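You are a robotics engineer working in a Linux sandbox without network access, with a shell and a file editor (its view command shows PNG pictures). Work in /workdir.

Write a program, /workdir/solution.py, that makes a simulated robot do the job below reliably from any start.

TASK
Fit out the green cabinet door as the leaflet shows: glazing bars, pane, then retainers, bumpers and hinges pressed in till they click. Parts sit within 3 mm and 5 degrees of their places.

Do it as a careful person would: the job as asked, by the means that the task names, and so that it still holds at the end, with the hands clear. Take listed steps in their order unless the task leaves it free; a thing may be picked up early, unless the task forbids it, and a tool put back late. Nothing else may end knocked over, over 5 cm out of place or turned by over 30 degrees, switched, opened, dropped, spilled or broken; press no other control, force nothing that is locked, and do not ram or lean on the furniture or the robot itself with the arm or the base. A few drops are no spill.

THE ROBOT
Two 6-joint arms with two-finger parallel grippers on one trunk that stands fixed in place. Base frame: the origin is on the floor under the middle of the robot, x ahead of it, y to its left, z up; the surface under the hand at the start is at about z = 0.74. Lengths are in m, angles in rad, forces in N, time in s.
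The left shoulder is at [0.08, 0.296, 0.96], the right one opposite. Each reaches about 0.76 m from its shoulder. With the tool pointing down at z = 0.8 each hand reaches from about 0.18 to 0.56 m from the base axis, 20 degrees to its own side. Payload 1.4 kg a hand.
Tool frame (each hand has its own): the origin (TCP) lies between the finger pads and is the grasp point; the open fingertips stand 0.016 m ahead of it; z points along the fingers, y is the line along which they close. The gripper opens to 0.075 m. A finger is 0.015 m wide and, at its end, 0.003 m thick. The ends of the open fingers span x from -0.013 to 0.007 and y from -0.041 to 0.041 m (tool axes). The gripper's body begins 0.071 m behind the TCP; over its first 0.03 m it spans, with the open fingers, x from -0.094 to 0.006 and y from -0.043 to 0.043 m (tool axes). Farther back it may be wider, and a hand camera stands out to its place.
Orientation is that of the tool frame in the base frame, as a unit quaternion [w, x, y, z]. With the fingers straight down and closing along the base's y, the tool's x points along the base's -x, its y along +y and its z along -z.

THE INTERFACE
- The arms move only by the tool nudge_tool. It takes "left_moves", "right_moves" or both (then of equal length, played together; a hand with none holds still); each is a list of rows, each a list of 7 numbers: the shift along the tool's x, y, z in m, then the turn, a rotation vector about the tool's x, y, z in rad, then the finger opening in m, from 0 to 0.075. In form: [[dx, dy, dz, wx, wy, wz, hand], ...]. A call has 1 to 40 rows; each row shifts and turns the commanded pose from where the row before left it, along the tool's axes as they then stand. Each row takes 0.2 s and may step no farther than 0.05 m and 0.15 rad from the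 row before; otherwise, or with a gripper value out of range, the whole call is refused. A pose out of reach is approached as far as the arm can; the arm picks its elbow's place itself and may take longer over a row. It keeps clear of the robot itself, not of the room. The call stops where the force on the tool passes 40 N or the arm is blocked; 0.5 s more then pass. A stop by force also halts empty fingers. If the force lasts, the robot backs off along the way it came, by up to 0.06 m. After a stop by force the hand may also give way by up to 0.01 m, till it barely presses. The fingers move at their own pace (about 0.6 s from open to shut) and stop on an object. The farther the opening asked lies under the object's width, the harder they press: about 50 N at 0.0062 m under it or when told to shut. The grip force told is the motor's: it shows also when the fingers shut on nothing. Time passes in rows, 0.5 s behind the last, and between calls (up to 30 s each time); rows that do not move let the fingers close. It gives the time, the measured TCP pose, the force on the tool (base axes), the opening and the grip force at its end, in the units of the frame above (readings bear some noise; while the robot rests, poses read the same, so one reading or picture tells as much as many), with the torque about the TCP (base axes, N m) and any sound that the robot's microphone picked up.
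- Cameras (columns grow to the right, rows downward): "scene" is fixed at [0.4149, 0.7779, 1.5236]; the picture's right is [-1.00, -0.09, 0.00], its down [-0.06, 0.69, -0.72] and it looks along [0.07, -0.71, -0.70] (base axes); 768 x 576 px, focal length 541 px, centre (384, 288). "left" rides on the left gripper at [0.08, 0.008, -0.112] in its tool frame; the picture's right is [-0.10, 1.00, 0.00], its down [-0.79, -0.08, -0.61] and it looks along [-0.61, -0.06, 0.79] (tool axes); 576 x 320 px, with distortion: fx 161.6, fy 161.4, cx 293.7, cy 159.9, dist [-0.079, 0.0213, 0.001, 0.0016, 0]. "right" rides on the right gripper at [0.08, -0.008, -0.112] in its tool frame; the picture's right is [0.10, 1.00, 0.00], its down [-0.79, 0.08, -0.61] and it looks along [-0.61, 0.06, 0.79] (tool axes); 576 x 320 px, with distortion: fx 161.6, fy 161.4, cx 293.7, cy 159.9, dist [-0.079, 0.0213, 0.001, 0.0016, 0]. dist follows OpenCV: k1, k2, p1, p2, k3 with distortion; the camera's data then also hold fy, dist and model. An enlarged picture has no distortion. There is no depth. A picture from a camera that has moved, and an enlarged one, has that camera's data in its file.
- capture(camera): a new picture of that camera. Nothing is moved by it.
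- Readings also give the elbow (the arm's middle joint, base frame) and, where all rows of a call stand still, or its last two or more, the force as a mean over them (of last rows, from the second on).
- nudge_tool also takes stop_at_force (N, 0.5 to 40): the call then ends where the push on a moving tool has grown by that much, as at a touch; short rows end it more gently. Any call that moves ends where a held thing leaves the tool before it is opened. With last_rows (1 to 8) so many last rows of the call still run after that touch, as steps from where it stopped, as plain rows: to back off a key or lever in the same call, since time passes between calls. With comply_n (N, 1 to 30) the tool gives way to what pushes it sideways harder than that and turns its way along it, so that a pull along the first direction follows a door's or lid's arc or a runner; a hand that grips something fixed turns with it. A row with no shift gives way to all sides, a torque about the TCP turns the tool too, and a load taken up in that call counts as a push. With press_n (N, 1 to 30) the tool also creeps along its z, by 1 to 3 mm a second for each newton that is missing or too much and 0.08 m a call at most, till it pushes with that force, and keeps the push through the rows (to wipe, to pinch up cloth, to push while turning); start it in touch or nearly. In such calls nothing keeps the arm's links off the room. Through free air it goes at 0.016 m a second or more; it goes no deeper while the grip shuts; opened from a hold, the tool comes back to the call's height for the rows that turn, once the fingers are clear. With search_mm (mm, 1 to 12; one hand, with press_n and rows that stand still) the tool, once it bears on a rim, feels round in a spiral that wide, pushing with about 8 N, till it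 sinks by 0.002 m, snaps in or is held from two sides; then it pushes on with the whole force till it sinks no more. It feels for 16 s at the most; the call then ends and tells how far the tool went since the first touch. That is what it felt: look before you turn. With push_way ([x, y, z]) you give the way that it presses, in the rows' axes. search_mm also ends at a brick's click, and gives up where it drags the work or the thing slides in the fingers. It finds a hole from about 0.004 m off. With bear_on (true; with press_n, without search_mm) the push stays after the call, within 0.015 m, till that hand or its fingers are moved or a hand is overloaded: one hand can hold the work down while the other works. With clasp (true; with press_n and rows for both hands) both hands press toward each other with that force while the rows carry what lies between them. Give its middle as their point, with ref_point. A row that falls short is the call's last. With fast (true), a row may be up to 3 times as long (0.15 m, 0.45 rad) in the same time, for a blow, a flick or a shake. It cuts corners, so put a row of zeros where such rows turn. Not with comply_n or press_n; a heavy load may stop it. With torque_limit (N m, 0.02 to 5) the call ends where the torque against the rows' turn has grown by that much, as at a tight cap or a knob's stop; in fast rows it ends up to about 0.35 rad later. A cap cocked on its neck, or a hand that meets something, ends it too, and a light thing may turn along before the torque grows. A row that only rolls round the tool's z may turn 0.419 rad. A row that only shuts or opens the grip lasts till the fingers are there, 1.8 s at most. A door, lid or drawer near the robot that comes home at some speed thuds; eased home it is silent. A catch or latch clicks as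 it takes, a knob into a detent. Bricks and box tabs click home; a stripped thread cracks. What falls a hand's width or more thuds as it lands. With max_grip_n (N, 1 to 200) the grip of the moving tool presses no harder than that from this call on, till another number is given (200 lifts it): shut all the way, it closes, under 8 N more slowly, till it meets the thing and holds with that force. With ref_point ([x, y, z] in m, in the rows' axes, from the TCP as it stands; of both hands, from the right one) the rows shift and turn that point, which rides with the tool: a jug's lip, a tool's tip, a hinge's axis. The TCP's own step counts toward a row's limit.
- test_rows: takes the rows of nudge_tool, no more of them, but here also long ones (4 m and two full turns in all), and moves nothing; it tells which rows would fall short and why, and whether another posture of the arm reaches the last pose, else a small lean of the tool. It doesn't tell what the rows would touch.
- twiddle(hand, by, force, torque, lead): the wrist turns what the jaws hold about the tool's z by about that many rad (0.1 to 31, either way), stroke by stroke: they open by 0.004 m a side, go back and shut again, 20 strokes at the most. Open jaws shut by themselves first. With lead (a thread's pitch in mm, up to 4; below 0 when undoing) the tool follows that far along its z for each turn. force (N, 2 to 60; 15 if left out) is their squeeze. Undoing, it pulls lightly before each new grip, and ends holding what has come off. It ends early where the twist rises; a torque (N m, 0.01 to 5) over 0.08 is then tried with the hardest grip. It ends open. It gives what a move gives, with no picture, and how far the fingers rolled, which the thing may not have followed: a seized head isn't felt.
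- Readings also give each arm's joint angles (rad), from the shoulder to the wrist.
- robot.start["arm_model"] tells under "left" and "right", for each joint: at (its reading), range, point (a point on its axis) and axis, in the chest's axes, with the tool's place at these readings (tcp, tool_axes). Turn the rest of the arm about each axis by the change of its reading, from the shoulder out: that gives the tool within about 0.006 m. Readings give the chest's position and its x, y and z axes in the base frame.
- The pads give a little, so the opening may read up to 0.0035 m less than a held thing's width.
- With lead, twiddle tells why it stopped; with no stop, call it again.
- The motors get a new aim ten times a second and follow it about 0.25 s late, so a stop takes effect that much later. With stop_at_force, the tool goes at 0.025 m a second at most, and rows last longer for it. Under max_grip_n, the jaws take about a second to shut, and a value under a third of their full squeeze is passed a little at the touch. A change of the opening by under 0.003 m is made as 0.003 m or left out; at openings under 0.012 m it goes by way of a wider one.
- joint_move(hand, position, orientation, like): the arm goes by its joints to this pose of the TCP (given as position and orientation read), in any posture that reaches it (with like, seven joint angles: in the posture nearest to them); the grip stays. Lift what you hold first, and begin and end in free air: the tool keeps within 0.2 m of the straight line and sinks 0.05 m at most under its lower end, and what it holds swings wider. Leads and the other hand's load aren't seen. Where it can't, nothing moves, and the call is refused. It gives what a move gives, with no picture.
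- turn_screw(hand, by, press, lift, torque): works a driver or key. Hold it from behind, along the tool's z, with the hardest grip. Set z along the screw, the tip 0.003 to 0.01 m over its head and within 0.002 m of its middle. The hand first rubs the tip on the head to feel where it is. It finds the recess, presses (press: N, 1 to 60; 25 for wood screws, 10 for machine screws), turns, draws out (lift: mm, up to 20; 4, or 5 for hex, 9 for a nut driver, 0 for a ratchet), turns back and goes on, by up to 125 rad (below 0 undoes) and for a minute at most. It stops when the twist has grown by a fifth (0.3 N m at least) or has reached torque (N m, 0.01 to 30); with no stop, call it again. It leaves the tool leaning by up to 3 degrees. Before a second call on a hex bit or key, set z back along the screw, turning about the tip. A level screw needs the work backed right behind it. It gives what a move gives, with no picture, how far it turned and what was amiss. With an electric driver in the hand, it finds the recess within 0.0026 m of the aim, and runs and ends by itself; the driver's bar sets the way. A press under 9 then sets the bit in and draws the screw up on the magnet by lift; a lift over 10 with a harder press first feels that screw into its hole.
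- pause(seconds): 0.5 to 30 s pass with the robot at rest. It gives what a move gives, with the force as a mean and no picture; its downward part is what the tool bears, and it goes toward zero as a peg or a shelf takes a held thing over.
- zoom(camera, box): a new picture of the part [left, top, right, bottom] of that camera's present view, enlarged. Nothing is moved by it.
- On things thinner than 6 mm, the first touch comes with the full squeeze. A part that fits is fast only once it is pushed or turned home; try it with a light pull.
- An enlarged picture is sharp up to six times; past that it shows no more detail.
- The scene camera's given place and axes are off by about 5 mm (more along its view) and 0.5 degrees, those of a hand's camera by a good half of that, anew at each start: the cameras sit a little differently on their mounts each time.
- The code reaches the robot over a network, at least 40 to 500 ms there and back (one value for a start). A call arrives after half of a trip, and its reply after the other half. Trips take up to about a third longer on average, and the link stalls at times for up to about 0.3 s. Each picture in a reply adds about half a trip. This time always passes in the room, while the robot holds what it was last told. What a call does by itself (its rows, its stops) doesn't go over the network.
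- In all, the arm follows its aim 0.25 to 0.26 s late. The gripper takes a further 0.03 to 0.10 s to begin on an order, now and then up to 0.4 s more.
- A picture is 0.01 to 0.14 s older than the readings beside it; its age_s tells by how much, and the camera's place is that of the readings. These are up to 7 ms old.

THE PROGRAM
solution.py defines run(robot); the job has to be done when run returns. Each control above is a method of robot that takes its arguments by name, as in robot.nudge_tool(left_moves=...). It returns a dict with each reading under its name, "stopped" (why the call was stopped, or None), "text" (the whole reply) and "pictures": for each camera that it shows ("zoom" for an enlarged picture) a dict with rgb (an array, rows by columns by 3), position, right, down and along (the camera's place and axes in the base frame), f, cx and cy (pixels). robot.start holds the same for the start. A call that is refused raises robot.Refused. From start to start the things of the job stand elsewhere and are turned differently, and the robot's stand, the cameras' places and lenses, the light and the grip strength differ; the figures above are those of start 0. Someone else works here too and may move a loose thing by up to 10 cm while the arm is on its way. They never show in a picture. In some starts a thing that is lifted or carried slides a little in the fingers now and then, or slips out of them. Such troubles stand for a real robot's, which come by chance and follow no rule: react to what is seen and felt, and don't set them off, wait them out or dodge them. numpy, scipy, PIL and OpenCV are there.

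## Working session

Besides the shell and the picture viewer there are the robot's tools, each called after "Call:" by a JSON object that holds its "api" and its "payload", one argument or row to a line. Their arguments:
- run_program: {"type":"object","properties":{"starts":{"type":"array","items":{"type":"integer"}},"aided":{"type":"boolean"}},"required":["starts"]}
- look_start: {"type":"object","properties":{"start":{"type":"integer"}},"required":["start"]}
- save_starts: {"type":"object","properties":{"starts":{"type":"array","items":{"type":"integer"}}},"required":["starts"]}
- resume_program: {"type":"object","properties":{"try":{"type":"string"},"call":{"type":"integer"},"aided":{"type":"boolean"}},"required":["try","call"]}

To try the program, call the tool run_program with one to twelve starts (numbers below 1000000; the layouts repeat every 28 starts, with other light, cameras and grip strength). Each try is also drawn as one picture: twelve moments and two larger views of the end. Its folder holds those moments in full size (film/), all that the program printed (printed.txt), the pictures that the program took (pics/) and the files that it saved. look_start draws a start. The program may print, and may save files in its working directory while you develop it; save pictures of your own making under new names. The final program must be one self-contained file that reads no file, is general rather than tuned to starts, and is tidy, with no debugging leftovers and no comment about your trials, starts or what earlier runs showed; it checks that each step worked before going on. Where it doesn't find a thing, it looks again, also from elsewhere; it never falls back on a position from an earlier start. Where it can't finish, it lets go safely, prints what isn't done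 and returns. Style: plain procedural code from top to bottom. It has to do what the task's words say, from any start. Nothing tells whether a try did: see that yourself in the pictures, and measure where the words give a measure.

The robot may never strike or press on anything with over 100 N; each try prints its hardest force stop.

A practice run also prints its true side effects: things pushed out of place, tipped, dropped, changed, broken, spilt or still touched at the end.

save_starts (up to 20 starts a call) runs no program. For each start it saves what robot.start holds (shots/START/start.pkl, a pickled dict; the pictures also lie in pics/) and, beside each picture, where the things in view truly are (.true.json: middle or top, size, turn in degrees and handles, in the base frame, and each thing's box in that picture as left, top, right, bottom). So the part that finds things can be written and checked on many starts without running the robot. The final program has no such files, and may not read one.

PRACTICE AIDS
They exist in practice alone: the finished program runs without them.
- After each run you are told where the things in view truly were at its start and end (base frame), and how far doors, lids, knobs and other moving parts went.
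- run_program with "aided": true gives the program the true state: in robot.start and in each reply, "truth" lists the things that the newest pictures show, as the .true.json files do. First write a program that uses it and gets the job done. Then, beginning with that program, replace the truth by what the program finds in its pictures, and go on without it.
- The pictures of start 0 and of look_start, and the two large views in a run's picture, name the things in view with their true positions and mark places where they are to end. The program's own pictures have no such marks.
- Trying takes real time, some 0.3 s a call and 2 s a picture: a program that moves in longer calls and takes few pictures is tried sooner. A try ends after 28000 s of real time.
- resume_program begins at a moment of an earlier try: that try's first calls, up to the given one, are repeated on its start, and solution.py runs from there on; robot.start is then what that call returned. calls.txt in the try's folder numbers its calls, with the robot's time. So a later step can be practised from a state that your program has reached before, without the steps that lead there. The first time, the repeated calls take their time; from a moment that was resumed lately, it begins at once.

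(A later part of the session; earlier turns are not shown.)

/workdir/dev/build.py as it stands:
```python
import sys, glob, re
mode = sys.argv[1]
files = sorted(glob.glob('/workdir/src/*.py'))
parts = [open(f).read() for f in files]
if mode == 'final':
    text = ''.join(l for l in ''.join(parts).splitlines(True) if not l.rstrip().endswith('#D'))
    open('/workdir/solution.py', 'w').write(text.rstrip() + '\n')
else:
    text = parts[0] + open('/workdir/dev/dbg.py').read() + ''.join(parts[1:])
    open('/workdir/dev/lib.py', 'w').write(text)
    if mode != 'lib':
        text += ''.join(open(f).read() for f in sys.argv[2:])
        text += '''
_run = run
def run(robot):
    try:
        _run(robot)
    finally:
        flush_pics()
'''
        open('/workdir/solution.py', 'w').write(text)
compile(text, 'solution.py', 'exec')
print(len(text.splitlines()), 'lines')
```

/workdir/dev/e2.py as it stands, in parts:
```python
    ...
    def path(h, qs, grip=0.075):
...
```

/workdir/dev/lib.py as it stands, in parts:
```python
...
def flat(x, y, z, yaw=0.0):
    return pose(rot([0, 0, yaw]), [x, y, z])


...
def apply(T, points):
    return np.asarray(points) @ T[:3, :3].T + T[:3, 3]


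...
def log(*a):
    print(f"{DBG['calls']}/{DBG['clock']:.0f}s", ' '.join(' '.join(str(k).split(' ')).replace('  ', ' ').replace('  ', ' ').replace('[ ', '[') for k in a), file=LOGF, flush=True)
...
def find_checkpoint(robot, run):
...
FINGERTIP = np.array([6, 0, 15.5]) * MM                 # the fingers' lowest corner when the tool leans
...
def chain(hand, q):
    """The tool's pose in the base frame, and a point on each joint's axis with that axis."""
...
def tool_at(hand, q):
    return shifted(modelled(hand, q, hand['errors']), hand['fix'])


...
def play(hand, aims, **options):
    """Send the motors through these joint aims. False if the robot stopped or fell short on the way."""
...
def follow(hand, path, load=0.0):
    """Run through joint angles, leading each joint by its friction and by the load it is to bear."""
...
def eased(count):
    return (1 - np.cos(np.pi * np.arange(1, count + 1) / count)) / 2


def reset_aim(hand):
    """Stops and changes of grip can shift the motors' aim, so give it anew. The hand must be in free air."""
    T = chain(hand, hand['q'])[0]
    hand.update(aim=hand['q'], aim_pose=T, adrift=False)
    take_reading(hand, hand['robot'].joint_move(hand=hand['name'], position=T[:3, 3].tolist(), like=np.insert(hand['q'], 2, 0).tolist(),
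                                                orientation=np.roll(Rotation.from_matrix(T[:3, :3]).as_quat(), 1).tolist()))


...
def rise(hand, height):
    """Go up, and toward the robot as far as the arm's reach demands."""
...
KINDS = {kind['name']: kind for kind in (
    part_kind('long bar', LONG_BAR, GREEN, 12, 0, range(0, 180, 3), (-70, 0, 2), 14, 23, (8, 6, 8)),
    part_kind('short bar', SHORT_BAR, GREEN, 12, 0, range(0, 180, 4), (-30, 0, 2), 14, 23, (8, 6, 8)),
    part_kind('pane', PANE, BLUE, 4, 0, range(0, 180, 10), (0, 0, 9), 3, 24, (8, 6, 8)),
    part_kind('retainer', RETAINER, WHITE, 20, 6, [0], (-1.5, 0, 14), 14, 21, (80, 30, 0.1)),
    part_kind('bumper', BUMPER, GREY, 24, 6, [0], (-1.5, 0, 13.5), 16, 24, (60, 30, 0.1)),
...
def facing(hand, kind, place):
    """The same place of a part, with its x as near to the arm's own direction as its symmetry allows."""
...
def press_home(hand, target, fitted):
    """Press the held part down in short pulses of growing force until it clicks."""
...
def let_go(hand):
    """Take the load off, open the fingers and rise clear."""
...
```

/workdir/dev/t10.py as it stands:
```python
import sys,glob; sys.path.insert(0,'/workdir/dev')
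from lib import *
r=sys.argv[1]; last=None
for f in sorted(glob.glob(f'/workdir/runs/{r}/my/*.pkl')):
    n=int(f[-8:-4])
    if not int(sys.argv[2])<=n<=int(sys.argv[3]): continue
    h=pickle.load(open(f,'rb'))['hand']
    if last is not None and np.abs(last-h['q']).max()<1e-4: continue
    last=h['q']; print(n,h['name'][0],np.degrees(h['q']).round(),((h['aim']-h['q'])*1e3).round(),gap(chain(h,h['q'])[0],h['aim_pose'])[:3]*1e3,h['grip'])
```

View /workdir/start0/pics/000_scene.png

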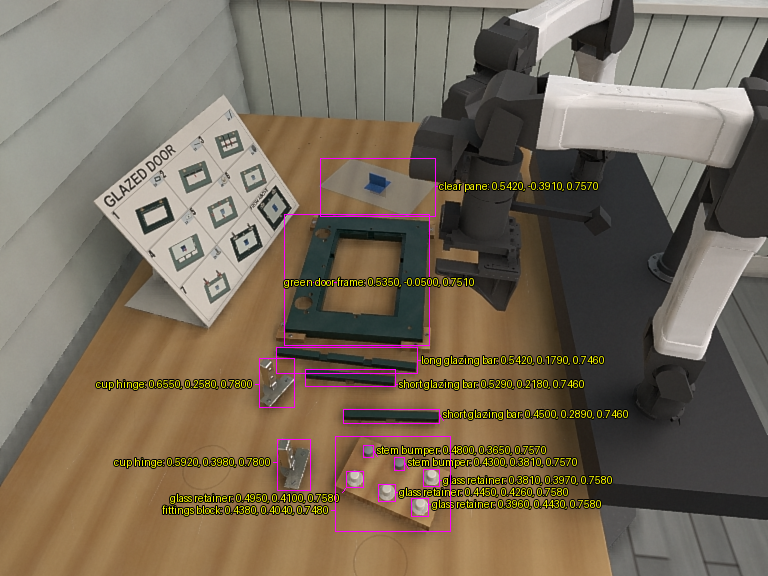

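```bash
cd /workdir && grep -n '!!' runs/021_start*/log.txt | grep -v "None \[\]" | sed 's/runs.021_//' | cut -c1-220 | grep -v "None \['sounds\?: \(a \)\?snap" | head -60
```

```text
start1/log.txt:323:398/624s  !! None ['heard: snap']
start1/log.txt:350:431/686s  !! stopped in row 11 (left hand): the arm was blocked; the commanded pose is now the measured one ['heard: snap']
start1/log.txt:356:438/696s  !! stopped (left hand): the force on the tool passed its limit at 40 N (the readings are from after the stop); the commanded pose is now the measured one ['stopped (left hand): the force on t
start1/log.txt:391:486/773s  !! None ['heard: snap']
start1/log.txt:414:520/831s  !! None ['heard: snap']
start1/log.txt:452:568/910s  !! stopped in row 10 (left hand): the arm was blocked; the commanded pose is now the measured one []
start1/log.txt:454:569/912s  !! stopped in row 9 (left hand): the arm was blocked; the commanded pose is now the measured one ['heard: snap']
start1/log.txt:489:616/988s  !! None ['heard: snap']
start1/log.txt:539:689/1107s  !! stopped in row 10 (right hand): the arm was blocked; the commanded pose is now the measured one ['heard: snap']
start1/log.txt:575:745/1197s  !! stopped in row 10 (left hand): the arm was blocked; the commanded pose is now the measured one ['heard: snap']
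start2/log.txt:237:305/488s  !! stopped in row 10 (left hand): the arm was blocked; the commanded pose is now the measured one ['heard: snap']
start2/log.txt:241:311/495s  !! None ['left hand out of reach, approached as far as the arm can: row 2 (row 2: the arm is stretched; short by 0.008 m and 0.0 rad)']
start2/log.txt:265:340/550s  !! None ['heard: snap']
start2/log.txt:291:377/610s  !! None ['heard: snap']
start2/log.txt:317:415/670s  !! None ['heard: snap']
start2/log.txt:341:452/730s  !! None ['heard: snap']
start2/log.txt:396:519/830s  !! None ['heard: snap']
start3/log.txt:234:309/526s  !! None ['heard: snap']
start3/log.txt:260:345/594s  !! None ['heard: snap']
start3/log.txt:285:382/657s  !! None ['heard: snap']
start3/log.txt:310:420/722s  !! None ['heard: snap']
start3/log.txt:338:462/798s  !! stopped in row 10 (left hand): the arm was blocked; the commanded pose is now the measured one []
start3/log.txt:340:463/800s  !! stopped in row 9 (left hand): the arm was blocked; the commanded pose is now the measured one ['heard: snap']
start3/log.txt:373:509/878s  !! None ['heard: snap']
start3/log.txt:420:588/1009s  !! None ['heard: snap']
start3/log.txt:452:641/1096s  !! None ['heard: snap']
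start4/log.txt:315:391/514s  !! None ['heard: snap']
start4/log.txt:341:426/568s  !! None ['heard: snap']
start4/log.txt:367:462/617s  !! None ['heard: snap']
start4/log.txt:407:526/703s  !! None ['heard: snap']
start4/log.txt:450:582/775s  !! None ['heard: snap']
start4/log.txt:493:638/846s  !! None ['heard: snap']
start4/log.txt:539:716/949s  !! None ['heard: snap']
start4/log.txt:564:758/1009s  !! stopped in row 10 (left hand): the arm was blocked; the commanded pose is now the measured one ['heard: snap']
start5/log.txt:221:292/508s  !! None ['heard: snap']
start5/log.txt:251:331/580s  !! stopped in row 10 (left hand): the arm was blocked; the commanded pose is now the measured one ['heard: snap']
start5/log.txt:275:367/639s  !! None ['heard: snap']
start5/log.txt:302:403/704s  !! stopped in row 9 (left hand): the arm was blocked; the commanded pose is now the measured one ['heard: snap']
start5/log.txt:362:472/817s  !! stopped in row 9 (left hand): the arm was blocked; the commanded pose is now the measured one ['heard: snap']
start5/log.txt:411:534/918s  !! None ['heard: snap']
start5/log.txt:449:603/1036s  !! None ['heard: snap']
start5/log.txt:484:654/1123s  !! None ['heard: snap']
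```

```bash
cd /workdir && sed -n 344,372p runs/021_start1/log.txt | cut -c1-260; sed -n 429,441p runs/021_start1/calls.txt | cut -c1-300; python3 dev/t10.py 021_start1 425 460
```

```text
425/671s  at [-3.2 -0.3 22.9 0. 11.7 0.1] truth 83 3 47 y-132 t1 est [84.3 1.4 47.4] 1
427/675s  door 0.67 289 [0.1 -0.2 -0.7 0.2 -1.5 -0.3]
427/675s  work [0. 0.] [-0.3 -0.4 4. ] 86 1 28 y-132 t0
428/675s  door 0.68 289 [0.4 -0.1 -0.2 -1.2 -0.8 0.1]
429/680s  press 16 6 [0.9 -0.3 1.2] 0.0123 86 1 26 y-132 t0
430/683s  press 23 7 [0.4 -0.3 1.4] 0.0123 86 1 26 y-132 t0
431/686s  !! stopped in row 11 (left hand): the arm was blocked; the commanded pose is now the measured one ['heard: snap']
431/686s  press 30 9 [-1.4 -1. -5.6] 0.0123 86 1 25 y-132 t0
436/691s  door 0.83 575 [-2.8 3.3 -1. 2.3 1.9 4.3]
436/691s INSPECT retainer 0.82 121 [0.7 0. 0. 0.4 0.4 0. ] 87 0 25 y-132 t0
437/694s DONE retainer 87 0 25 y-132 t0
437/694s CHECKPOINT done6 437
438/696s  !! stopped (left hand): the force on the tool passed its limit at 40 N (the readings are from after the stop); the commanded pose is now the measured one ['stopped (left hand): the force on the tool passed its limit at 40 N (the readings are from aft
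439/700s  travel lead [-38.9 -127.9 135. -134.8 -82.8 -11.5]
440/700s  part 1.0 38 [-113. 460.1 5.9] [1.1 1.6 -0.1 -0.1 0.1 -0. ]
440/700s  part 1.0 39 [-60.3 463.8 5.9] [1.8 1.3 -0.1 0. -0. -0. ]
440/700s PICK left retainer [-113. 460.1 5.9] yaw 18 tilt 29
441/705s  travel lead [-13. -25. 77.6 -167.9 -114.5 50.2]
442/708s  hover [18. 26.3 27.5 -156.9 -98. 75.9]
443/708s  part 1.0 120 [-116. 457.8 7.5] [-3.6 -1.3 1.6 2.1 0.6 -0. ]
444/710s  hover [13. 20.6 -22.3 -117. -59.8 52.9]
445/710s  part 1.0 57 [-116. 457.6 8. ] [-0.1 -0.1 0.5 1. -0.4 -0. ]
450/720s  grasp miss [-23.1 10.4 -1.1]
451/721s  hover [2.9 2.3 -0.6 -95.8 -27. 24.1]
452/721s  part 1.0 83 [-119.2 456.9 9.6] [-3.2 0.3 1.6 1.2 -0.7 -0. ]
457/730s  grasp miss [-13.8 2.7 -1.8]
458/732s  hover [1.2 -0.2 3.7 -52.3 -3.8 -3.5]
459/732s  part 0.99 122 [-120.5 457. 10.2] [-1.2 0.5 0.6 1.6 0.1 -0. ]
462/738s  grasp miss [-7.6 0.3 -1.4]
429 679.6 s nudge_tool
430 683.2 s nudge_tool
431 686.1 s nudge_tool
432 687.1 s nudge_tool
433 688.6 s nudge_tool
434 690.6 s nudge_tool
435 690.9 s zoom
436 691.4 s zoom
437 694.1 s nudge_tool
438 695.7 s joint_move
439 700.5 s nudge_tool
440 700.9 s zoom
441 705.3 s nudge_tool
425 l [33. 64. 55. 10. 90.  1.] [  5.  15.  13. -15.   1.  -9.] [ -3.9  -0.4 -13. ] 0.0
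427 l [33. 66. 56.  7. 90.  1.] [ 0. 14.  1. -6. -2. -4.] [-1.4  0.4 -8.5] 0.0
435 l [33. 69. 45. 19. 89.  1.] [  2. -82. 102. -93.   5.   1.] [ 3.2 -2.6 26. ] 0.021
440 l [ 2. 20. 78. 76. 95.  1.] [ -39. -128.  135. -135.  -83.  -11.] [-1.2  0.2  7. ] 0.021
443 l [-19.  16. 127.   9.  95.  -3.] [   1.   19.   14. -137.  -77.   57.] [27.7 -7.2  0.9] 0.021
445 l [-18.  20. 133.  -0.  93.  -2.] [  8.  19.   6. -98. -39.  31.] [19.6 -5.2  0. ] 0.021
452 l [-18.  20. 131.  -0.  91.  -0.] [  7. -12.   9. -76. -13.  13.] [16.7 -0.6  8.5] 0.021
459 l [-17.  19. 132.  -3.  90.   1.] [  6. -15.  -6. -33. -13.   5.] [12.9 -0.8  9.8] 0.021
```

```bash
cd /workdir && cat > dev/e16.py <<'EOF'

def show(tag, hand):
    r = hand['reply']
    log(tag, 'q', hand['q'] * 1e3, 'lead', (hand['aim'] - hand['q']) * 1e3, 'p', np.array(r[hand['name'] + '_position']) * 1e3, 'F', hand['force'], r['stopped'])

def run(robot):
    hand = pickle.load(open('/workdir/runs/021_start1/my/0428.pkl', 'rb'))['hand']
    hand['robot'] = robot; hand['held']['kind'] = KINDS['retainer']
    global take_reading
    tr = take_reading
    def take_reading(hand, reply):
        tr(hand, reply); show('R', hand)
    target = facing(hand, KINDS['retainer'], flat(0.087, 0, 0.012))
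    press_home(hand, target, [])
    let_go(hand)
    rise(hand, 0.065)
    reset_aim(hand)
    play(hand, [hand['q']])
    reset_aim(hand)
    play(hand, [hand['q']])
EOF
python3 dev/build.py dev dev/e16.py
```

```text
1361 lines
```

Call:
{"api": "resume_program", "payload": {
  "try": "021_start1",
  "call": 427,
  "aided": true
}}

```text
start 1: the program ran to its end; ended at 697 s after 12 calls; force stops 0; side effects: none; picture: runs/022_start1/film.png
truly, at the start (base frame, m): long glazing bar middle [0.5, 0.211, 0.746], turned 0.0 degrees; short glazing bar middle [0.496, 0.253, 0.746], turned -88.0 degrees; short glazing bar middle [0.49, 0.169, 0.746], turned -93.0 degrees; clear pane middle [0.656, -0.392, 0.757], turned -19.0 degrees; glass retainer middle [0.373, 0.402, 0.758], turned -86.0 degrees; glass retainer middle [0.425, 0.406, 0.758], turned -86.0 degrees; glass retainer middle [0.477, 0.41, 0.758], turned -86.0 degrees; glass retainer middle [0.376, 0.354, 0.758], turned -86.0 degrees; stem bumper middle [0.428, 0.358, 0.757], turned -86.0 degrees; stem bumper middle [0.48, 0.362, 0.757], turned -86.0 degrees; cup hinge middle [0.713, 0.276, 0.78], turned -88.0 degrees; cup hinge middle [0.638, 0.318, 0.78], turned -63.0 degrees; green door frame middle [0.535, -0.05, 0.751], turned -90.0 degrees; fittings block middle [0.426, 0.382, 0.748], turned -86.0 degrees
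truly, at the end (base frame, m): long glazing bar middle [0.535, -0.05, 0.751], turned -90.0 degrees; short glazing bar middle [0.535, -0.009, 0.751], turned -90.0 degrees; short glazing bar middle [0.535, -0.091, 0.751], turned -90.0 degrees; clear pane middle [0.536, -0.05, 0.774], turned 90.0 degrees; glass retainer middle [0.535, -0.187, 0.765], turned -148.0 degrees; glass retainer middle [0.425, 0.406, 0.758], turned -86.0 degrees; glass retainer middle [0.477, 0.41, 0.758], turned -86.0 degrees; glass retainer middle [0.622, -0.05, 0.765], turned -132.0 degrees; stem bumper middle [0.428, 0.358, 0.757], turned -86.0 degrees; stem bumper middle [0.48, 0.362, 0.757], turned -86.0 degrees; cup hinge middle [0.713, 0.276, 0.78], turned -88.0 degrees; cup hinge middle [0.638, 0.318, 0.78], turned -63.0 degrees; green door frame middle [0.535, -0.05, 0.751], turned -90.0 degrees; leaflet middle [0.81, 0.0, 0.873], turned -85.0 degrees
```

```bash
cd /workdir && cut -c1-220 runs/022_start1/log.txt
```

```text
1/0s  door 0.27 318 [0.1 -0.1 -0.1 -0.7 -1.1 -0.3]
2/680s R q [574.9 1161. 967.1 122.2 1563.8 19. ] lead [-0.9 6.6 9.8 13.1 1. -0.1] p [613.7 -61.2 801.3] F [-9.2 6. 2.6] None
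2/680s  press 16 6 [0.6 -0.4 0.9] 0.0123 87 1 26 y-132 t0
3/683s R q [577.6 1161.8 963.4 124.4 1567.2 17.3] lead [-3.5 5.7 13.5 10.9 -2.3 1.6] p [613.4 -62.3 801.9] F [6.8 -3.5 0.5] None
3/683s  press 23 7 [1.1 -0.4 1.5] 0.0123 87 1 26 y-132 t0
4/686s  !! stopped in row 11 (left hand): the arm was blocked; the commanded pose is now the measured one ['heard: snap']
4/686s R q [577.2 1156.7 994.8 84. 1559.9 20.9] lead [-3.1 10.8 -17.9 51.3 4.9 -1.9] p [612.8 -63.2 799.1] F [-17. 9.9 11.2] stopped in row 11 (left hand): the arm was blocked; the commanded pose is now the measured one
4/686s  press 30 9 [1.5 -1.3 -1.5] 0.0123 87 0 25 y-132 t0
5/687s R q [577.1 1162.3 977.5 103.7 1560.3 19.4] lead [0.1 -5.5 17.4 -19.8 -0.3 1.5] p [613. -63.1 799.3] F [-11.7 9. 5.1] None
6/689s R q [576.8 1172.1 957.7 112. 1556.6 19.1] lead [0.3 -9.8 19.8 -8.2 3.7 0.3] p [614.5 -64.6 799.6] F [-8.1 5. 2.9] None
7/691s R q [575.9 1167.3 873.6 265.1 1554. 19. ] lead [0.9 -69.6 48.9 -57.4 6. 0.2] p [609.2 -60.9 812.4] F [-1.5 1.1 -2.6] None
8/693s R q [575. 1136.4 654.1 535.8 1551.6 19.7] lead [1.2 -54.2 87.7 -67.5 7.7 -0.9] p [608.6 -60.4 879.4] F [-11.4 8.5 -0.7] None
9/694s R q [574.5 1150.1 637.5 536.7 1552.6 18.3] lead [0.5 -13.7 16.7 -1. -1. 1.4] p [610.5 -60.9 877.2] F [9.6 -5.9 1.3] None
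10/695s R q [573.6 1143.7 642. 531.6 1552.2 18.5] lead [0.8 6.5 -4.6 5.1 0.4 -0.2] p [611.4 -60.9 880.2] F [-9.3 4.9 -1.2] None
11/696s R q [573. 1146.3 639.2 532.4 1552.4 18.4] lead [0.6 -2.6 2.9 -0.8 -0.3 0.1] p [611.6 -60.5 879.6] F [-6.9 4.9 -0.7] None
12/697s R q [573.1 1144.9 640.9 531.8 1552.5 18.4] lead [-0.1 1.4 -1.7 0.6 -0. -0. ] p [611.6 -60.6 879.9] F [-1.2 1. -0.6] None
```

```bash
cd /workdir && for x in "1 569" "1 689" "1 745" "2 305" "3 463" "4 758" "5 331" "5 403" "5 472"; do set -- $x; echo "start $1 call $2: $(python3 dev/t10.py 021_start$1 $(($2+1)) $(($2+6)) | head -1)"; grep "^$2/.*press" runs/021_start$1/log.txt; done
```

```text
start 1 call 569: 573 l [56. 65. 48. 26. 88.  2.] [ -5. -56.  43. -47.   9.  -2.] [ 7.5 -2.5 24.1] 0.024
569/912s  press 36 9 [4.3 -0.7 -2. ] 0.0143 -104 -156 23 y-152 t0
start 1 call 689: 693 r [ 16.  59.  57.  30. 101.  14.] [  1. -60.  15. -32.   1.   1.] [10.   3.  32.3] 0.03
689/1107s  press 30 8 [-0.6 -1.6 2. ] 0.0171 108 -110 50 y-90 t0
start 1 call 745: 749 l [ 27.  58.  59.  19. 108.  20.] [  1. -63.  40. -49.  14.  -2.] [ 5.7 -0.9 30. ] 0.03
745/1197s  press 30 8 [2.1 -0.3 1.2] 0.0171 108 109 50 y-90 t0
start 2 call 305: 309 l [47. 72. 40. 18. 94.  5.] [   2. -103.  172. -161.    6.    0.] [ 2.7 -3.2 23.7] 0.021
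305/488s  press 30 10 [0.1 -2.3 -1.3] 0.0122 0 -137 25 y-162 t0
start 3 call 463: 467 l [55. 65. 49. 27. 90.  3.] [  2. -62.  56. -66.   5.   2.] [ 4.3 -6.9 25.3] 0.024
463/800s  press 36 9 [2.5 -0.8 -0.8] 0.0141 -105 -156 23 y-155 t0
start 4 call 758: 762 l [ 26.  63.  53.  26. 108.  17.] [  0. -63.  33. -54.   4.  -0.] [ 9.7 -4.2 32.5] 0.03
758/1009s  press 30 8 [-0.2 -0.6 -1.1] 0.0174 107 111 50 y-89 t0
start 5 call 331: 335 l [32. 68. 51. 16. 92.  3.] [  1. -50.  43. -72.   0.   1.] [ 8.6 -6.1 25.7] 0.021
331/580s  press 23 8 [3.5 -0.3 1.9] 0.0128 86 1 25 y-101 t1
start 5 call 403: 407 l [41. 48. 78. 29. 90.  2.] [ -2. -44.  -3. -22.   5.  -1.] [10.5 -7.1 24.2] 0.021
403/704s  press 36 7 [0.4 -0.2 -0.9] 0.0128 -88 1 25 y-122 t0
start 5 call 472: 476 l [53. 67. 49. 30. 90.  2.] [ -1. -67.  40. -65.  -4.   3.] [  7.9 -11.2  32.6] 0.024
472/817s  press 30 8 [1.6 -0.6 -1.4] 0.0145 -106 -154 23 y-125 t0
```

```bash
cd /workdir && cat > dev/e16.py <<'EOF'

def show(tag, hand):
    r = hand['reply']
    log(tag, 'q', hand['q'] * 1e3, 'lead', (hand['aim'] - hand['q']) * 1e3, 'p', np.array(r[hand['name'] + '_position']) * 1e3, 'F', hand['force'], r['stopped'])

def run(robot):
    hand, right, fitted = find_checkpoint(robot, 21)
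    log(np.array(robot.start['left_joint angles']) * 1e3, hand['q'] * 1e3, hand['aim'] * 1e3, hand['limits'] * 1e3)
    global take_reading
    tr = take_reading
    def take_reading(hand, reply):
        tr(hand, reply); show('R', hand)
    reset_aim(hand)
    log(hand['reply']['text'])
    robot.capture(camera='scene')
    reset_aim(hand)
    play(hand, [hand['q']])
EOF
python3 dev/build.py dev dev/e16.py
```

```text
1358 lines
```

Call:
{"api": "resume_program", "payload": {
  "try": "021_start1",
  "call": 437,
  "aided": true
}}

```text
start 1: the program ran to its end; ended at 698 s after 4 calls; force stops 1, the hardest at 40 N; side effects: door pane is still touched; picture: runs/023_start1/film.png
truly, at the start (base frame, m): long glazing bar middle [0.5, 0.211, 0.746], turned 0.0 degrees; short glazing bar middle [0.496, 0.253, 0.746], turned -88.0 degrees; short glazing bar middle [0.49, 0.169, 0.746], turned -93.0 degrees; clear pane middle [0.656, -0.392, 0.757], turned -19.0 degrees; glass retainer middle [0.373, 0.402, 0.758], turned -86.0 degrees; glass retainer middle [0.425, 0.406, 0.758], turned -86.0 degrees; glass retainer middle [0.477, 0.41, 0.758], turned -86.0 degrees; glass retainer middle [0.376, 0.354, 0.758], turned -86.0 degrees; stem bumper middle [0.428, 0.358, 0.757], turned -86.0 degrees; stem bumper middle [0.48, 0.362, 0.757], turned -86.0 degrees; cup hinge middle [0.713, 0.276, 0.78], turned -88.0 degrees; cup hinge middle [0.638, 0.318, 0.78], turned -63.0 degrees; green door frame middle [0.535, -0.05, 0.751], turned -90.0 degrees; fittings block middle [0.426, 0.382, 0.748], turned -86.0 degrees
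truly, at the end (base frame, m): long glazing bar middle [0.535, -0.05, 0.751], turned -90.0 degrees; short glazing bar middle [0.535, -0.009, 0.751], turned -90.0 degrees; short glazing bar middle [0.535, -0.091, 0.751], turned -90.0 degrees; clear pane middle [0.536, -0.05, 0.774], turned 90.0 degrees; glass retainer middle [0.535, -0.187, 0.765], turned -148.0 degrees; glass retainer middle [0.425, 0.406, 0.758], turned -86.0 degrees; glass retainer middle [0.477, 0.41, 0.758], turned -86.0 degrees; glass retainer middle [0.622, -0.05, 0.765], turned -132.0 degrees; stem bumper middle [0.428, 0.358, 0.757], turned -86.0 degrees; stem bumper middle [0.48, 0.362, 0.757], turned -86.0 degrees; cup hinge middle [0.713, 0.276, 0.78], turned -88.0 degrees; cup hinge middle [0.638, 0.318, 0.78], turned -63.0 degrees; green door frame middle [0.535, -0.05, 0.751], turned -90.0 degrees; leaflet middle [0.81, 0.0, 0.873], turned -85.0 degrees; fittings block middle [0.426, 0.382, 0.748], turned -86.0 degrees
```

```bash
cd /workdir && cut -c1-420 runs/023_start1/log.txt
```

```text
0/0s restore (np.float64(0.0012248691255540844), '/workdir/runs/021_start1/ck_done6.pkl')
437/0s [574. 1271. 0. 407. 679. 1552. 21.] [574.9 1269.8 406.5 679. 1551.8 21.2] [575.8 1164.1 605. 556.6 1559.2 18.5] [[-2583.1 3019.4]
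 [-1535.9 2059.5]
 [34.9 3054.3]
 [-1535.9 1535.9]
 [34.9 3106.7]
 [-2059.5 2059.5]]
438/696s  !! stopped (left hand): the force on the tool passed its limit at 40 N (the readings are from after the stop); the commanded pose is now the measured one ['stopped (left hand): the force on the tool passed its limit at 40 N (the readings are from after the stop); the commanded pose is now the measured one']
438/696s R q [574.2 1325.2 509.6 730. 1550.1 22.9] lead [0.7 -55.4 -103.1 -51.  1.7 -1.6] p [580.2 -41.8 792.8] F [10. -6.9 -1.3] stopped (left hand): the force on the tool passed its limit at 40 N (the readings are from after the stop); the commanded pose is now the measured one
438/696s clock: 695.8
left_position: [0.5802, -0.0418, 0.7928]
left_orientation: [0.269, 0.264, 0.922, -0.093]
left_wrist_force: [10.0, -6.9, -1.3]
left_wrist_torque: [0.09, 0.13, -0.03]
left_grip_width: 0.0213
left_grip_force: 0.0
left_joint angles: [0.574, 1.326, 0.0, 0.51, 0.73, 1.55, 0.023]
left_elbow: [0.2921, 0.15, 1.0241]
right_position: [0.3199, -0.422, 0.9996]
right_orientation: [0.077, 0.24, 0.967, -0.028]
right_wrist_force: [0.1, 0.1, -1.1]
right_wrist_torque: [0.0, -0.01, -0.01]
right_grip_width: 0.0234
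right_grip_force: 0.0
right_joint angles: [-0.431, 0.075, 0.0, 1.653, 1.25, 1.597, 0.052]
right_elbow: [0.0959, -0.317, 1.2229]
chest position: [-0.0, -0.0, 0.9599]
chest axes: [[1.0, 0.0, 0.0], [0.0, 1.0, 0.0], [0.0, 0.0, 1.0]]
stops so far: 2, the hardest at 40 N
stopped (left hand): the force on the tool passed its limit at 40 N (the readings are from after the stop); the commanded pose is now the measured one
439/697s R q [574.1 1307.2 544.7 704.3 1549.6 23.3] lead [0.1 18. -35.1 25.7 0.5 -0.5] p [580.7 -42.2 793.8] F [-12.8 8.1 -0.7] None
440/698s R q [574.4 1319. 521.8 715.5 1549.6 23.4] lead [-0.3 -11.8 22.9 -11.2 0. -0.1] p [581.3 -42.8 793.6] F [11.2 -7. 0.8] None
```

```bash
cd /workdir && cat > dev/e16.py <<'EOF'

def show(tag, hand):
    r = hand['reply']
    log(tag, 'q', hand['q'] * 1e3, 'lead', (hand['aim'] - hand['q']) * 1e3, 'p', np.array(r[hand['name'] + '_position']) * 1e3, 'F', hand['force'], r['stopped'])

def run(robot):
    hand, right, fitted = find_checkpoint(robot, 21)
    global take_reading
    tr = take_reading
    def take_reading(hand, reply):
        tr(hand, reply); show('R', hand)
    q = hand['q'].copy()
    q[1] -= 0.5; q[2] = 0.9
    follow(hand, [hand['q'] + (q - hand['q']) * k for k in eased(12)])
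    reset_aim(hand)
    for j3 in (0.7, 0.6, 0.5, 0.46, 0.44, 0.42, 0.41, 0.40):
        q = hand['q'].copy(); q[1] -= (q[2] - j3) * -0.5; q[2] = j3
        follow(hand, [hand['q'] + (q - hand['q']) * k for k in eased(4)])
        log('reset', j3)
        reset_aim(hand)
EOF
python3 dev/build.py dev dev/e16.py
```

```text
1361 lines
```

Call:
{"api": "resume_program", "payload": {
  "try": "021_start1",
  "call": 437,
  "aided": true
}}

```text
start 1: the program ran to its end; ended at 719 s after 18 calls; force stops 6, the hardest at 40 N; side effects: none; picture: runs/024_start1/film.png
truly, at the start (base frame, m): long glazing bar middle [0.5, 0.211, 0.746], turned 0.0 degrees; short glazing bar middle [0.496, 0.253, 0.746], turned -88.0 degrees; short glazing bar middle [0.49, 0.169, 0.746], turned -93.0 degrees; clear pane middle [0.656, -0.392, 0.757], turned -19.0 degrees; glass retainer middle [0.373, 0.402, 0.758], turned -86.0 degrees; glass retainer middle [0.425, 0.406, 0.758], turned -86.0 degrees; glass retainer middle [0.477, 0.41, 0.758], turned -86.0 degrees; glass retainer middle [0.376, 0.354, 0.758], turned -86.0 degrees; stem bumper middle [0.428, 0.358, 0.757], turned -86.0 degrees; stem bumper middle [0.48, 0.362, 0.757], turned -86.0 degrees; cup hinge middle [0.713, 0.276, 0.78], turned -88.0 degrees; cup hinge middle [0.638, 0.318, 0.78], turned -63.0 degrees; green door frame middle [0.535, -0.05, 0.751], turned -90.0 degrees; fittings block middle [0.426, 0.382, 0.748], turned -86.0 degrees
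truly, at the end (base frame, m): long glazing bar middle [0.535, -0.05, 0.751], turned -90.0 degrees; short glazing bar middle [0.535, -0.009, 0.751], turned -90.0 degrees; short glazing bar middle [0.535, -0.091, 0.751], turned -90.0 degrees; clear pane middle [0.536, -0.05, 0.774], turned 90.0 degrees; glass retainer middle [0.535, -0.187, 0.765], turned -148.0 degrees; glass retainer middle [0.425, 0.406, 0.758], turned -86.0 degrees; glass retainer middle [0.477, 0.41, 0.758], turned -86.0 degrees; glass retainer middle [0.622, -0.05, 0.765], turned -132.0 degrees; stem bumper middle [0.428, 0.358, 0.757], turned -86.0 degrees; stem bumper middle [0.48, 0.362, 0.757], turned -86.0 degrees; cup hinge middle [0.713, 0.276, 0.78], turned -88.0 degrees; cup hinge middle [0.638, 0.318, 0.78], turned -63.0 degrees; green door frame middle [0.535, -0.05, 0.751], turned -90.0 degrees; leaflet middle [0.81, 0.0, 0.873], turned -85.0 degrees
```

```bash
cd /workdir && cut -c1-220 runs/024_start1/log.txt
```

```text
0/0s restore (np.float64(0.0012248691255540844), '/workdir/runs/021_start1/ck_done6.pkl')
438/696s  !! stopped in row 2 (left hand): the force on the tool passed its limit at 40 N (the readings are from after the stop); the commanded pose is now the measured one []
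438/696s R q [575.8 1314. 520.3 716.5 1549.6 23.3] lead [2.6 -558.8 389.2 -43.7 -4.8 4.4] p [581.6 -44. 797.1] F [11.8 -7.9 -1.3] stopped in row 2 (left hand): the force on the tool passed its limit at 40 N (the readings
439/697s R q [574.8 1333.9 492.7 726.5 1549.9 24.2] lead [0.9 -19.9 27.6 -10. -0.3 -0.9] p [582.6 -44. 793.7] F [12.5 -8.6 1.5] None
440/698s R q [577. 1246.1 702.1 740. 1545.8 27.9] lead [1.2 -30.4 7.4 -19.8 -2.6 2.7] p [548. -24. 774.4] F [16.2 -10.2 -2.2] None
440/698s reset 0.7
441/700s R q [574.5 1225.7 695.9 708.4 1544.7 26.1] lead [2.6 20.4 6.2 31.6 1.1 1.8] p [559.4 -29.8 790.3] F [-12.1 7.5 4.8] None
442/701s R q [576.2 1276.4 581.3 710.3 1543.2 24.2] lead [1.3 11.8 9.2 4.4 -5.4 -3.7] p [575.2 -41.5 799.1] F [-14.2 9.2 1. ] None
442/701s reset 0.6
443/702s R q [575.5 1285.3 581.3 716.2 1543.2 22.9] lead [0.7 -8.8 0. -5.9 -0. 1.3] p [573.1 -39.5 793.3] F [13.1 -8.6 -0.5] None
444/704s R q [577. 1334.9 497.5 707.9 1543.4 17.7] lead [2.5 5.5 -7. 2.4 -7.2 -1.2] p [583.8 -47.3 793.3] F [-1.1 1.1 2.7] None
444/704s reset 0.5
445/705s R q [575.5 1331. 502.6 705.1 1544.7 17.8] lead [1.6 3.9 -5.1 2.8 -1.3 -0.2] p [584.6 -46.4 794.2] F [7.3 -5.2 -0.2] None
446/707s  !! stopped in row 4 (left hand): the force on the tool passed its limit at 40 N (the readings are from after the stop); the commanded pose is now the measured one []
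446/707s R q [576.3 1342.8 487.2 690.9 1544.7 15.4] lead [3.2 24. -36.7 17. -1. -3.8] p [588.4 -49.4 793.8] F [2.7 -1.7 0.3] stopped in row 4 (left hand): the force on the tool passed its limit at 40 N (the readings are 
446/707s reset 0.46
447/708s R q [575.5 1348.7 470.8 702. 1544.8 15.9] lead [0.8 -5.9 16.3 -11.2 -0.1 -0.4] p [588.8 -49. 794.9] F [7.9 -5.4 -0.7] None
448/709s  !! stopped in row 4 (left hand): the force on the tool passed its limit at 40 N (the readings are from after the stop); the commanded pose is now the measured one []
448/709s R q [577. 1333.1 496.9 671.9 1545.8 12.5] lead [2.6 45.5 -66.4 23.8 -0.9 -2.6] p [591.3 -51.4 798.3] F [13.9 -10.1 -0.2] stopped in row 4 (left hand): the force on the tool passed its limit at 40 N (the readings
448/709s reset 0.44
449/710s R q [576.9 1338.9 488.4 680.2 1545.8 12.7] lead [0.1 -5.8 8.5 -8.3 0. -0.1] p [590.6 -51. 796.9] F [4.8 -3.4 -0.8] None
450/712s  !! stopped in row 4 (left hand): the force on the tool passed its limit at 40 N (the readings are from after the stop); the commanded pose is now the measured one []
450/712s R q [579.7 1347.7 493. 660.9 1551.9 9.1] lead [2.7 39.9 -82.5 13.1 0.9 -2.7] p [591.5 -52.3 791.9] F [4.3 -2.3 -2.5] stopped in row 4 (left hand): the force on the tool passed its limit at 40 N (the readings are
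450/712s reset 0.42
451/713s R q [578.5 1339. 500.9 661. 1549.7 9. ] lead [1.3 8.6 -7.9 -0.1 2.2 0.2] p [591.7 -51.8 794.4] F [2.6 -1.8 -0.2] None
452/715s  !! stopped in row 4 (left hand): the force on the tool passed its limit at 40 N (the readings are from after the stop); the commanded pose is now the measured one []
452/715s R q [579.4 1352.8 485.1 644.3 1547.9 6.9] lead [3.8 46.1 -84.6 16.6 -4.7 -4.3] p [595.2 -55.1 793.4] F [0.5 0.4 0.6] stopped in row 4 (left hand): the force on the tool passed its limit at 40 N (the readings are
452/715s reset 0.41
453/716s R q [578.3 1354. 483.1 654.4 1549.5 7.3] lead [1.1 -1.1 2. -10.1 -1.6 -0.4] p [594.2 -53.3 792.3] F [4.1 -3.4 1.5] None
454/718s  !! stopped in row 4 (left hand): the force on the tool passed its limit at 40 N (the readings are from after the stop); the commanded pose is now the measured one []
454/718s R q [578.8 1348.5 489.7 635. 1551.1 4.8] lead [4. 61.6 -99.2 13.1 4.4 -3.4] p [597.3 -55.2 795.5] F [0.4 0.2 -2.5] stopped in row 4 (left hand): the force on the tool passed its limit at 40 N (the readings are f
454/718s reset 0.4
455/719s R q [580.4 1317.3 495.5 612.6 1549.8 5.3] lead [-1.6 31.2 -5.8 22.3 1.3 -0.5] p [603.5 -60.8 815.6] F [-3.8 2.8 0.1] None
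```

```bash
cd /workdir && cat > /tmp/a.py <<'EOF'
import sys; sys.path.insert(0,'/workdir/dev')
from lib import *
h=pickle.load(open('runs/021_start1/ck_done6.pkl','rb'))[1][0]
for q in (h['q'],h['aim'],np.array([574.2,1325.2,509.6,730,1550,22.9])*1e-3):
    T=chain(h,q)[0]; print(T[:3,3]*1e3, np.degrees(np.arccos(-T[2,2])), apply(tool_at(h,q),FINGERTIP)*1e3)
print(h['aim_pose'][:3,3]*1e3)
h=pickle.load(open('runs/021_start1/my/0435.pkl','rb'))['hand']
for q in (h['q'],h['aim']):
    T=chain(h,q)[0]; print(T[:3,3]*1e3, np.degrees(np.arccos(-T[2,2])), apply(tool_at(h,q),FINGERTIP)*1e3)
EOF
python3 /tmp/a.py; ls runs/023_start1/pics runs/023_start1/film
```

```text
[612.6 -62.9 871.2] 45.06883874258159 [83.6 -0.6 98.1]
[611.6 -61.3 878.3] 46.75487815816221 [ 82.8   1.  104.2]
[580.2 -41.8 792.8] 33.07118789462746 [45.5 24.3 23.5]
[611.6 -61.3 878.3]
[614.1 -62.8 820.5] 47.64805444980941 [87.5 -3.2 47.1]
[617.3 -65.4 846.5] 51.821218406993445 [92.4 -6.9 71.9]
runs/023_start1/film:
00_675s.png
01_675s.png
02_675s.png
03_696s.png
04_696s.png
05_696s.png
06_696s.png
07_696s.png
08_696s.png
09_698s.png
10_698s.png
11_698s.png

runs/023_start1/pics:
489_scene.json
489_scene.png
```

```bash
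cd /workdir && cat > dev/e16.py <<'EOF'

def show(tag, hand):
    r = hand['reply']
    log(tag, 'q', hand['q'] * 1e3, 'lead', (hand['aim'] - hand['q']) * 1e3, 'p', np.array(r[hand['name'] + '_position']) * 1e3, 'F', hand['force'], (r['stopped'] or '')[:50])

def run(robot):
    hand = pickle.load(open('/workdir/runs/021_start1/my/0435.pkl', 'rb'))['hand']
    hand['robot'] = robot
    global take_reading
    tr = take_reading
    def take_reading(hand, reply):
        tr(hand, reply); show('R', hand)
    hand.update(aim=hand['q'], aim_pose=chain(hand, hand['q'])[0])
    q = hand['q'].copy()
    q[1] -= 0.5; q[2] = 0.9; q[3] += 0.3
    follow(hand, [hand['q'] + (q - hand['q']) * k for k in eased(12)])
    reset_aim(hand)
    for j3 in (0.7, 0.6, 0.5, 0.6, 0.46, 0.6, 0.44, 0.6, 0.42, 0.6, 0.41, 0.6, 0.40, 0.6):
        q = hand['q'].copy(); q[1] -= (q[2] - j3) * -0.5; q[2] = j3
        log('to', j3)
        follow(hand, [hand['q'] + (q - hand['q']) * k for k in eased(4)])
        if j3 != 0.6: reset_aim(hand)
EOF
python3 dev/build.py dev dev/e16.py
```

```text
1363 lines
```

Call:
{"api": "resume_program", "payload": {
  "try": "021_start1",
  "call": 436,
  "aided": true
}}

```text
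start 1: the program ran to its end; ended at 727 s after 23 calls; force stops 1, the hardest at 40 N; side effects: none; picture: runs/025_start1/film.png
truly, at the start (base frame, m): long glazing bar middle [0.5, 0.211, 0.746], turned 0.0 degrees; short glazing bar middle [0.496, 0.253, 0.746], turned -88.0 degrees; short glazing bar middle [0.49, 0.169, 0.746], turned -93.0 degrees; clear pane middle [0.656, -0.392, 0.757], turned -19.0 degrees; glass retainer middle [0.373, 0.402, 0.758], turned -86.0 degrees; glass retainer middle [0.425, 0.406, 0.758], turned -86.0 degrees; glass retainer middle [0.477, 0.41, 0.758], turned -86.0 degrees; glass retainer middle [0.376, 0.354, 0.758], turned -86.0 degrees; stem bumper middle [0.428, 0.358, 0.757], turned -86.0 degrees; stem bumper middle [0.48, 0.362, 0.757], turned -86.0 degrees; cup hinge middle [0.713, 0.276, 0.78], turned -88.0 degrees; cup hinge middle [0.638, 0.318, 0.78], turned -63.0 degrees; green door frame middle [0.535, -0.05, 0.751], turned -90.0 degrees; fittings block middle [0.426, 0.382, 0.748], turned -86.0 degrees
truly, at the end (base frame, m): long glazing bar middle [0.535, -0.05, 0.751], turned -90.0 degrees; short glazing bar middle [0.535, -0.009, 0.751], turned -90.0 degrees; short glazing bar middle [0.535, -0.091, 0.751], turned -90.0 degrees; clear pane middle [0.536, -0.05, 0.774], turned 90.0 degrees; glass retainer middle [0.535, -0.187, 0.765], turned -148.0 degrees; glass retainer middle [0.425, 0.406, 0.758], turned -86.0 degrees; glass retainer middle [0.477, 0.41, 0.758], turned -86.0 degrees; glass retainer middle [0.622, -0.05, 0.765], turned -132.0 degrees; stem bumper middle [0.428, 0.358, 0.757], turned -86.0 degrees; stem bumper middle [0.48, 0.362, 0.757], turned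 -86.0 degrees; cup hinge middle [0.713, 0.276, 0.78], turned -88.0 degrees; cup hinge middle [0.638, 0.318, 0.78], turned -63.0 degrees; green door frame middle [0.535, -0.05, 0.751], turned -90.0 degrees; leaflet middle [0.81, 0.0, 0.873], turned -85.0 degrees
```

```bash
cd /workdir && cut -c1-190 runs/025_start1/log.txt
```

```text
1/695s R q [574.9 699.3 895.2 641.3 1541.1 16.1] lead [2.8 -18.1 14.3 2. 6.8 -4.4] p [558.8 -30. 1033.3] F [6.4 -4. 1.4] 
2/696s R q [574.6 698.8 899.2 641. 1540.8 17. ] lead [0.3 0.6 -4.1 0.4 0.3 -0.9] p [558.6 -29.7 1032. ] F [-0.7 1.1 -1.6] 
2/696s to 0.7
3/698s R q [576.8 793.1 710.3 622.8 1536.4 12.3] lead [1. 19.8 -19.8 18.6 -2.7 -0.9] p [584.2 -48.6 1057.5] F [-9.8 5.3 -4.7] 
4/699s R q [576.3 797.6 702.8 627.1 1536.2 12.3] lead [0.5 -4.5 7.5 -4.3 0.2 0. ] p [584.6 -48.5 1057.2] F [5.3 -2.1 4.2] 
4/699s to 0.6
5/700s R q [578.7 847.8 601.7 613.8 1536.  8.8] lead [2.6 15.7 -11.2 8.9 -6.8 -3. ] p [596.4 -57.8 1071.5] F [-13.5 9. -6.4] 
5/700s to 0.5
6/702s R q [581.5 902.3 499.4 611.5 1534.4 5.5] lead [3.2 10.8 -8.9 8.6 -5.4 -3.1] p [605.4 -66.1 1081.4] F [-11.5 7.7 -5.3] 
7/703s R q [579. 924.6 507.8 613.9 1534.2 6.8] lead [2.5 -22.3 -8.4 -2.4 0.1 -1.3] p [607.7 -65.7 1063.1] F [5.4 -3.6 2.9] 
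7/703s to 0.6
8/704s R q [581. 882.5 609.4 616.9 1530.6 6.9] lead [1.6 -18.6 0.1 -5.4 -3.3 -1.4] p [597. -60.9 1045.9] F [11.1 -6.9 4.6] 
8/704s to 0.46
9/706s R q [583.3 937.4 471.6 579.6 1524.7 6.5] lead [3.1 34.3 -21.1 31.9 -1.1 -0.9] p [611.9 -73.7 1077.2] F [-4.6 3.1 -1.1] 
10/707s R q [584.1 961.6 456.7 592.9 1529.  7. ] lead [-0.8 -24.1 14.9 -13.3 -4.4 -0.5] p [613.3 -74.4 1065.4] F [-0.1 1. -0.8] 
10/707s to 0.6
11/709s R q [587.5 876.4 600. 587.9 1530.2 6.8] lead [2.6 -0.9 9.5 -1.3 5.8 -0.1] p [598.6 -67.2 1059.2] F [-12.3 7.5 -6.4] 
11/709s to 0.44
12/710s R q [591.8 929.7 482.2 548.5 1531.6 5.8] lead [1.8 41.1 -51.7 38.1 5.6 1. ] p [611.8 -79. 1083.9] F [-12.4 7.9 -6.5] 
13/712s R q [591.6 968.8 458.9 576.1 1534.  4.9] lead [0.1 -39. 23.3 -27.6 -2.4 0.9] p [613.5 -79.5 1063.1] F [12.3 -8.6 3. ] 
13/712s to 0.6
14/713s R q [596.9 898.8 589.3 591.1 1539.2 3.7] lead [0.6 -15.1 20.2 -21.3 1.9 -5.2] p [598.1 -72.3 1049. ] F [10. -6.2 5. ] 
14/713s to 0.42
15/715s R q [601.5 964.4 456.1 546.5 1544.9 1.8] lead [1.4 33.5 -45.6 38.3 1.2 -4.4] p [613.8 -85.4 1073.1] F [-5.4 4.6 -1.9] 
16/716s R q [600.2 975.8 448.7 554.6 1543.1 2.3] lead [1.4 -11.4 7.4 -8.1 1.9 -0.6] p [614.6 -85.3 1067.2] F [-5.9 4.4 -3.8] 
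16/716s to 0.6
17/718s R q [602.7 897.4 606.2 552.2 1537.4 -1.6] lead [2.1 -11.7 3.3 -3.9 -0.6 -1.9] p [599.6 -78. 1050. ] F [6.6 -4.4 5. ] 
17/718s to 0.41
18/719s R q [604.5 998.5 378.9 528.5 1534. -5.3] lead [4.3 11.5 21.6 19.9 -3.6 -2.6] p [618.9 -93.2 1088.4] F [-9. 4.5 -2.2] 
19/721s  !! stopped (left hand): the force on the tool passed its limit at 40 N (the readings are from after the stop); the commanded pose is now the measured one ['stopped (left hand): the 
19/721s R q [601.8 1031.2 454.2 567.1 1535. -6.4] lead [2.7 -32.7 -75.3 -38.6 -1. 1.1] p [615.6 -88.5 1026. ] F [10.7 -8. -0.7] stopped (left hand): the force on the tool passed 
19/721s to 0.6
20/722s R q [605.5 978.8 643.5 598.4 1534.2 -6.3] lead [-0.4 -35.1 -34. -37.6 -5.3 -6.5] p [592.4 -75.6 974.2] F [11.8 -9.4 4. ] 
20/722s to 0.4
21/724s R q [609.1 1064.3 554.9 553.5 1531.8 -9.1] lead [2.4 50.7 -164.4 38.6 -4.4 -3.4] p [607.3 -89.2 963.9] F [-14.9 9.7 -4.1] 
22/725s R q [609.1 1078.9 563.7 551.6 1533.6 -9.1] lead [-0. -14.6 -8.9 1.9 -1.8 -0. ] p [606.8 -88.5 950.9] F [11.8 -7.9 1.6] 
22/725s to 0.6
23/727s R q [612.3 1059.5 617.9 551.7 1536.3 -10.8] lead [2.8 -13.2 -8.4 1.8 3.5 -4.6] p [599.9 -85.6 940.9] F [-1.4 0.9 -2.1] 
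```

```bash
cd /workdir && cat > /tmp/a.py <<'EOF'
import re,glob,collections
S=collections.defaultdict(list)
for f in sorted(glob.glob('runs/021_*/log.txt')):
    kind=None;k=0
    for l in open(f):
        if 'PICK' in l: kind=' '.join(l.split('PICK')[1].split('[')[0].split()[1:]);k=0
        elif ' width' in l or 'TROUBLE' in l: kind=None
        elif kind and ' part ' in l:
            S[kind,min(k,1)].append(float(l.split()[2]));k+=1
for k,v in sorted(S.items()): print(k,len(v),sorted(v)[:8])
EOF
python3 /tmp/a.py; grep -n "PICK" -A12 runs/021_start6/log.txt | head -24 | cut -c1-150; grep -h "TROUBLE" runs/02[01]_*/log.txt | cut -c1-100
```

```text
('bumper', 0) 16 [0.97, 0.98, 0.98, 0.99, 0.99, 1.0, 1.0, 1.0]
('bumper', 1) 16 [0.73, 0.86, 0.88, 0.89, 0.89, 0.9, 0.9, 0.9]
('hinge', 0) 12 [0.75, 0.75, 0.85, 0.89, 0.89, 0.91, 0.96, 0.97]
('hinge', 1) 16 [0.52, 0.55, 0.65, 0.69, 0.77, 0.88, 0.94, 0.94]
('long bar', 0) 6 [0.59, 0.98, 0.99, 1.0, 1.0, 1.0]
('long bar', 1) 6 [0.7, 0.96, 0.97, 0.97, 1.0, 1.0]
('pane', 0) 5 [0.99, 0.99, 0.99, 1.0, 1.0]
('pane', 1) 7 [0.99, 0.99, 0.99, 1.0, 1.0, 1.0, 1.0]
('retainer', 0) 21 [0.87, 0.87, 0.89, 0.91, 0.98, 0.99, 0.99, 0.99]
('retainer', 1) 25 [0.63, 0.63, 0.68, 0.75, 0.77, 0.78, 0.86, 0.87]
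('short bar', 0) 10 [0.92, 0.98, 0.99, 0.99, 0.99, 1.0, 1.0, 1.0]
('short bar', 1) 11 [0.97, 0.97, 0.98, 0.99, 0.99, 1.0, 1.0, 1.0]
41:53/80s PICK left long bar [-43.9 237.5 -0.5] yaw 0 tilt 39
42-57/89s  hover [-0.4 -2.9 3.4 -10.9 -2.9 -3.7]
43-58/89s  part 0.59 168 [-33.9 227.4 -3.2] [9.9 -10.2 -2.6 -0.1 -2.1 4.9]
44-60/91s  part 0.7 478 [-37.7 228. 0.7] [-3.8 0.6 3.9 0.3 -1.6 0.6]
45-65/98s  grasp miss [1.6 0.8 1.2]
46-66/100s  width 0.0129 56.2 [-44.6 -1.3 61.6]
47-69/103s  held 0.44 89 [-0.1 -0.7 -0.2 -0.5 -1. -6.5] slid 0.48 98 [-0.7 -0.8 -4.8 0.2 34.5 -7.1]
48-69/103s  up [-40.3 228. 105.1] 0 truth -136 227 105 y0 t0
49-71/109s CHECKPOINT carried0 71
50-72/111s  hover [0.3 7. -15. 4.5 -2. -5.4]
51-74/111s  door 0.88 2556 [-0.6 0. -0.4 1.8 0.9 -1. ]
52-74/111s  held 0.73 126 [-0.6 -0.5 0. 0.5 -0.8 -4.8] slid 0.74 125 [-0.7 -0.5 0. -0.1 -0.4 -4.8]
53-74/111s  at [2.1 -2.1 33.8 -6. -48.9 5.8] truth -3 94 40 y-90 t3 est [-2. -1.8 44.8] 3
134/247s TROUBLE the retainer is not in the fingers
275/510s TROUBLE no retainer was found
283/523s TROUBLE no retainer was found
291/535s TROUBLE no retainer was found
300/549s TROUBLE the retainer is no longer where it was
59/104s TROUBLE the retainer is no longer where it was
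69/125s TROUBLE the retainer is no longer where it was
79/147s TROUBLE the retainer is no longer where it was
89/169s TROUBLE the retainer is no longer where it was
58/102s TROUBLE the retainer is no longer where it was
70/127s TROUBLE the retainer is no longer where it was
82/152s TROUBLE the retainer is no longer where it was
94/177s TROUBLE the retainer is no longer where it was
489/651s TROUBLE the retainer is not in the fingers
196/254s TROUBLE the long bar would not go in
```

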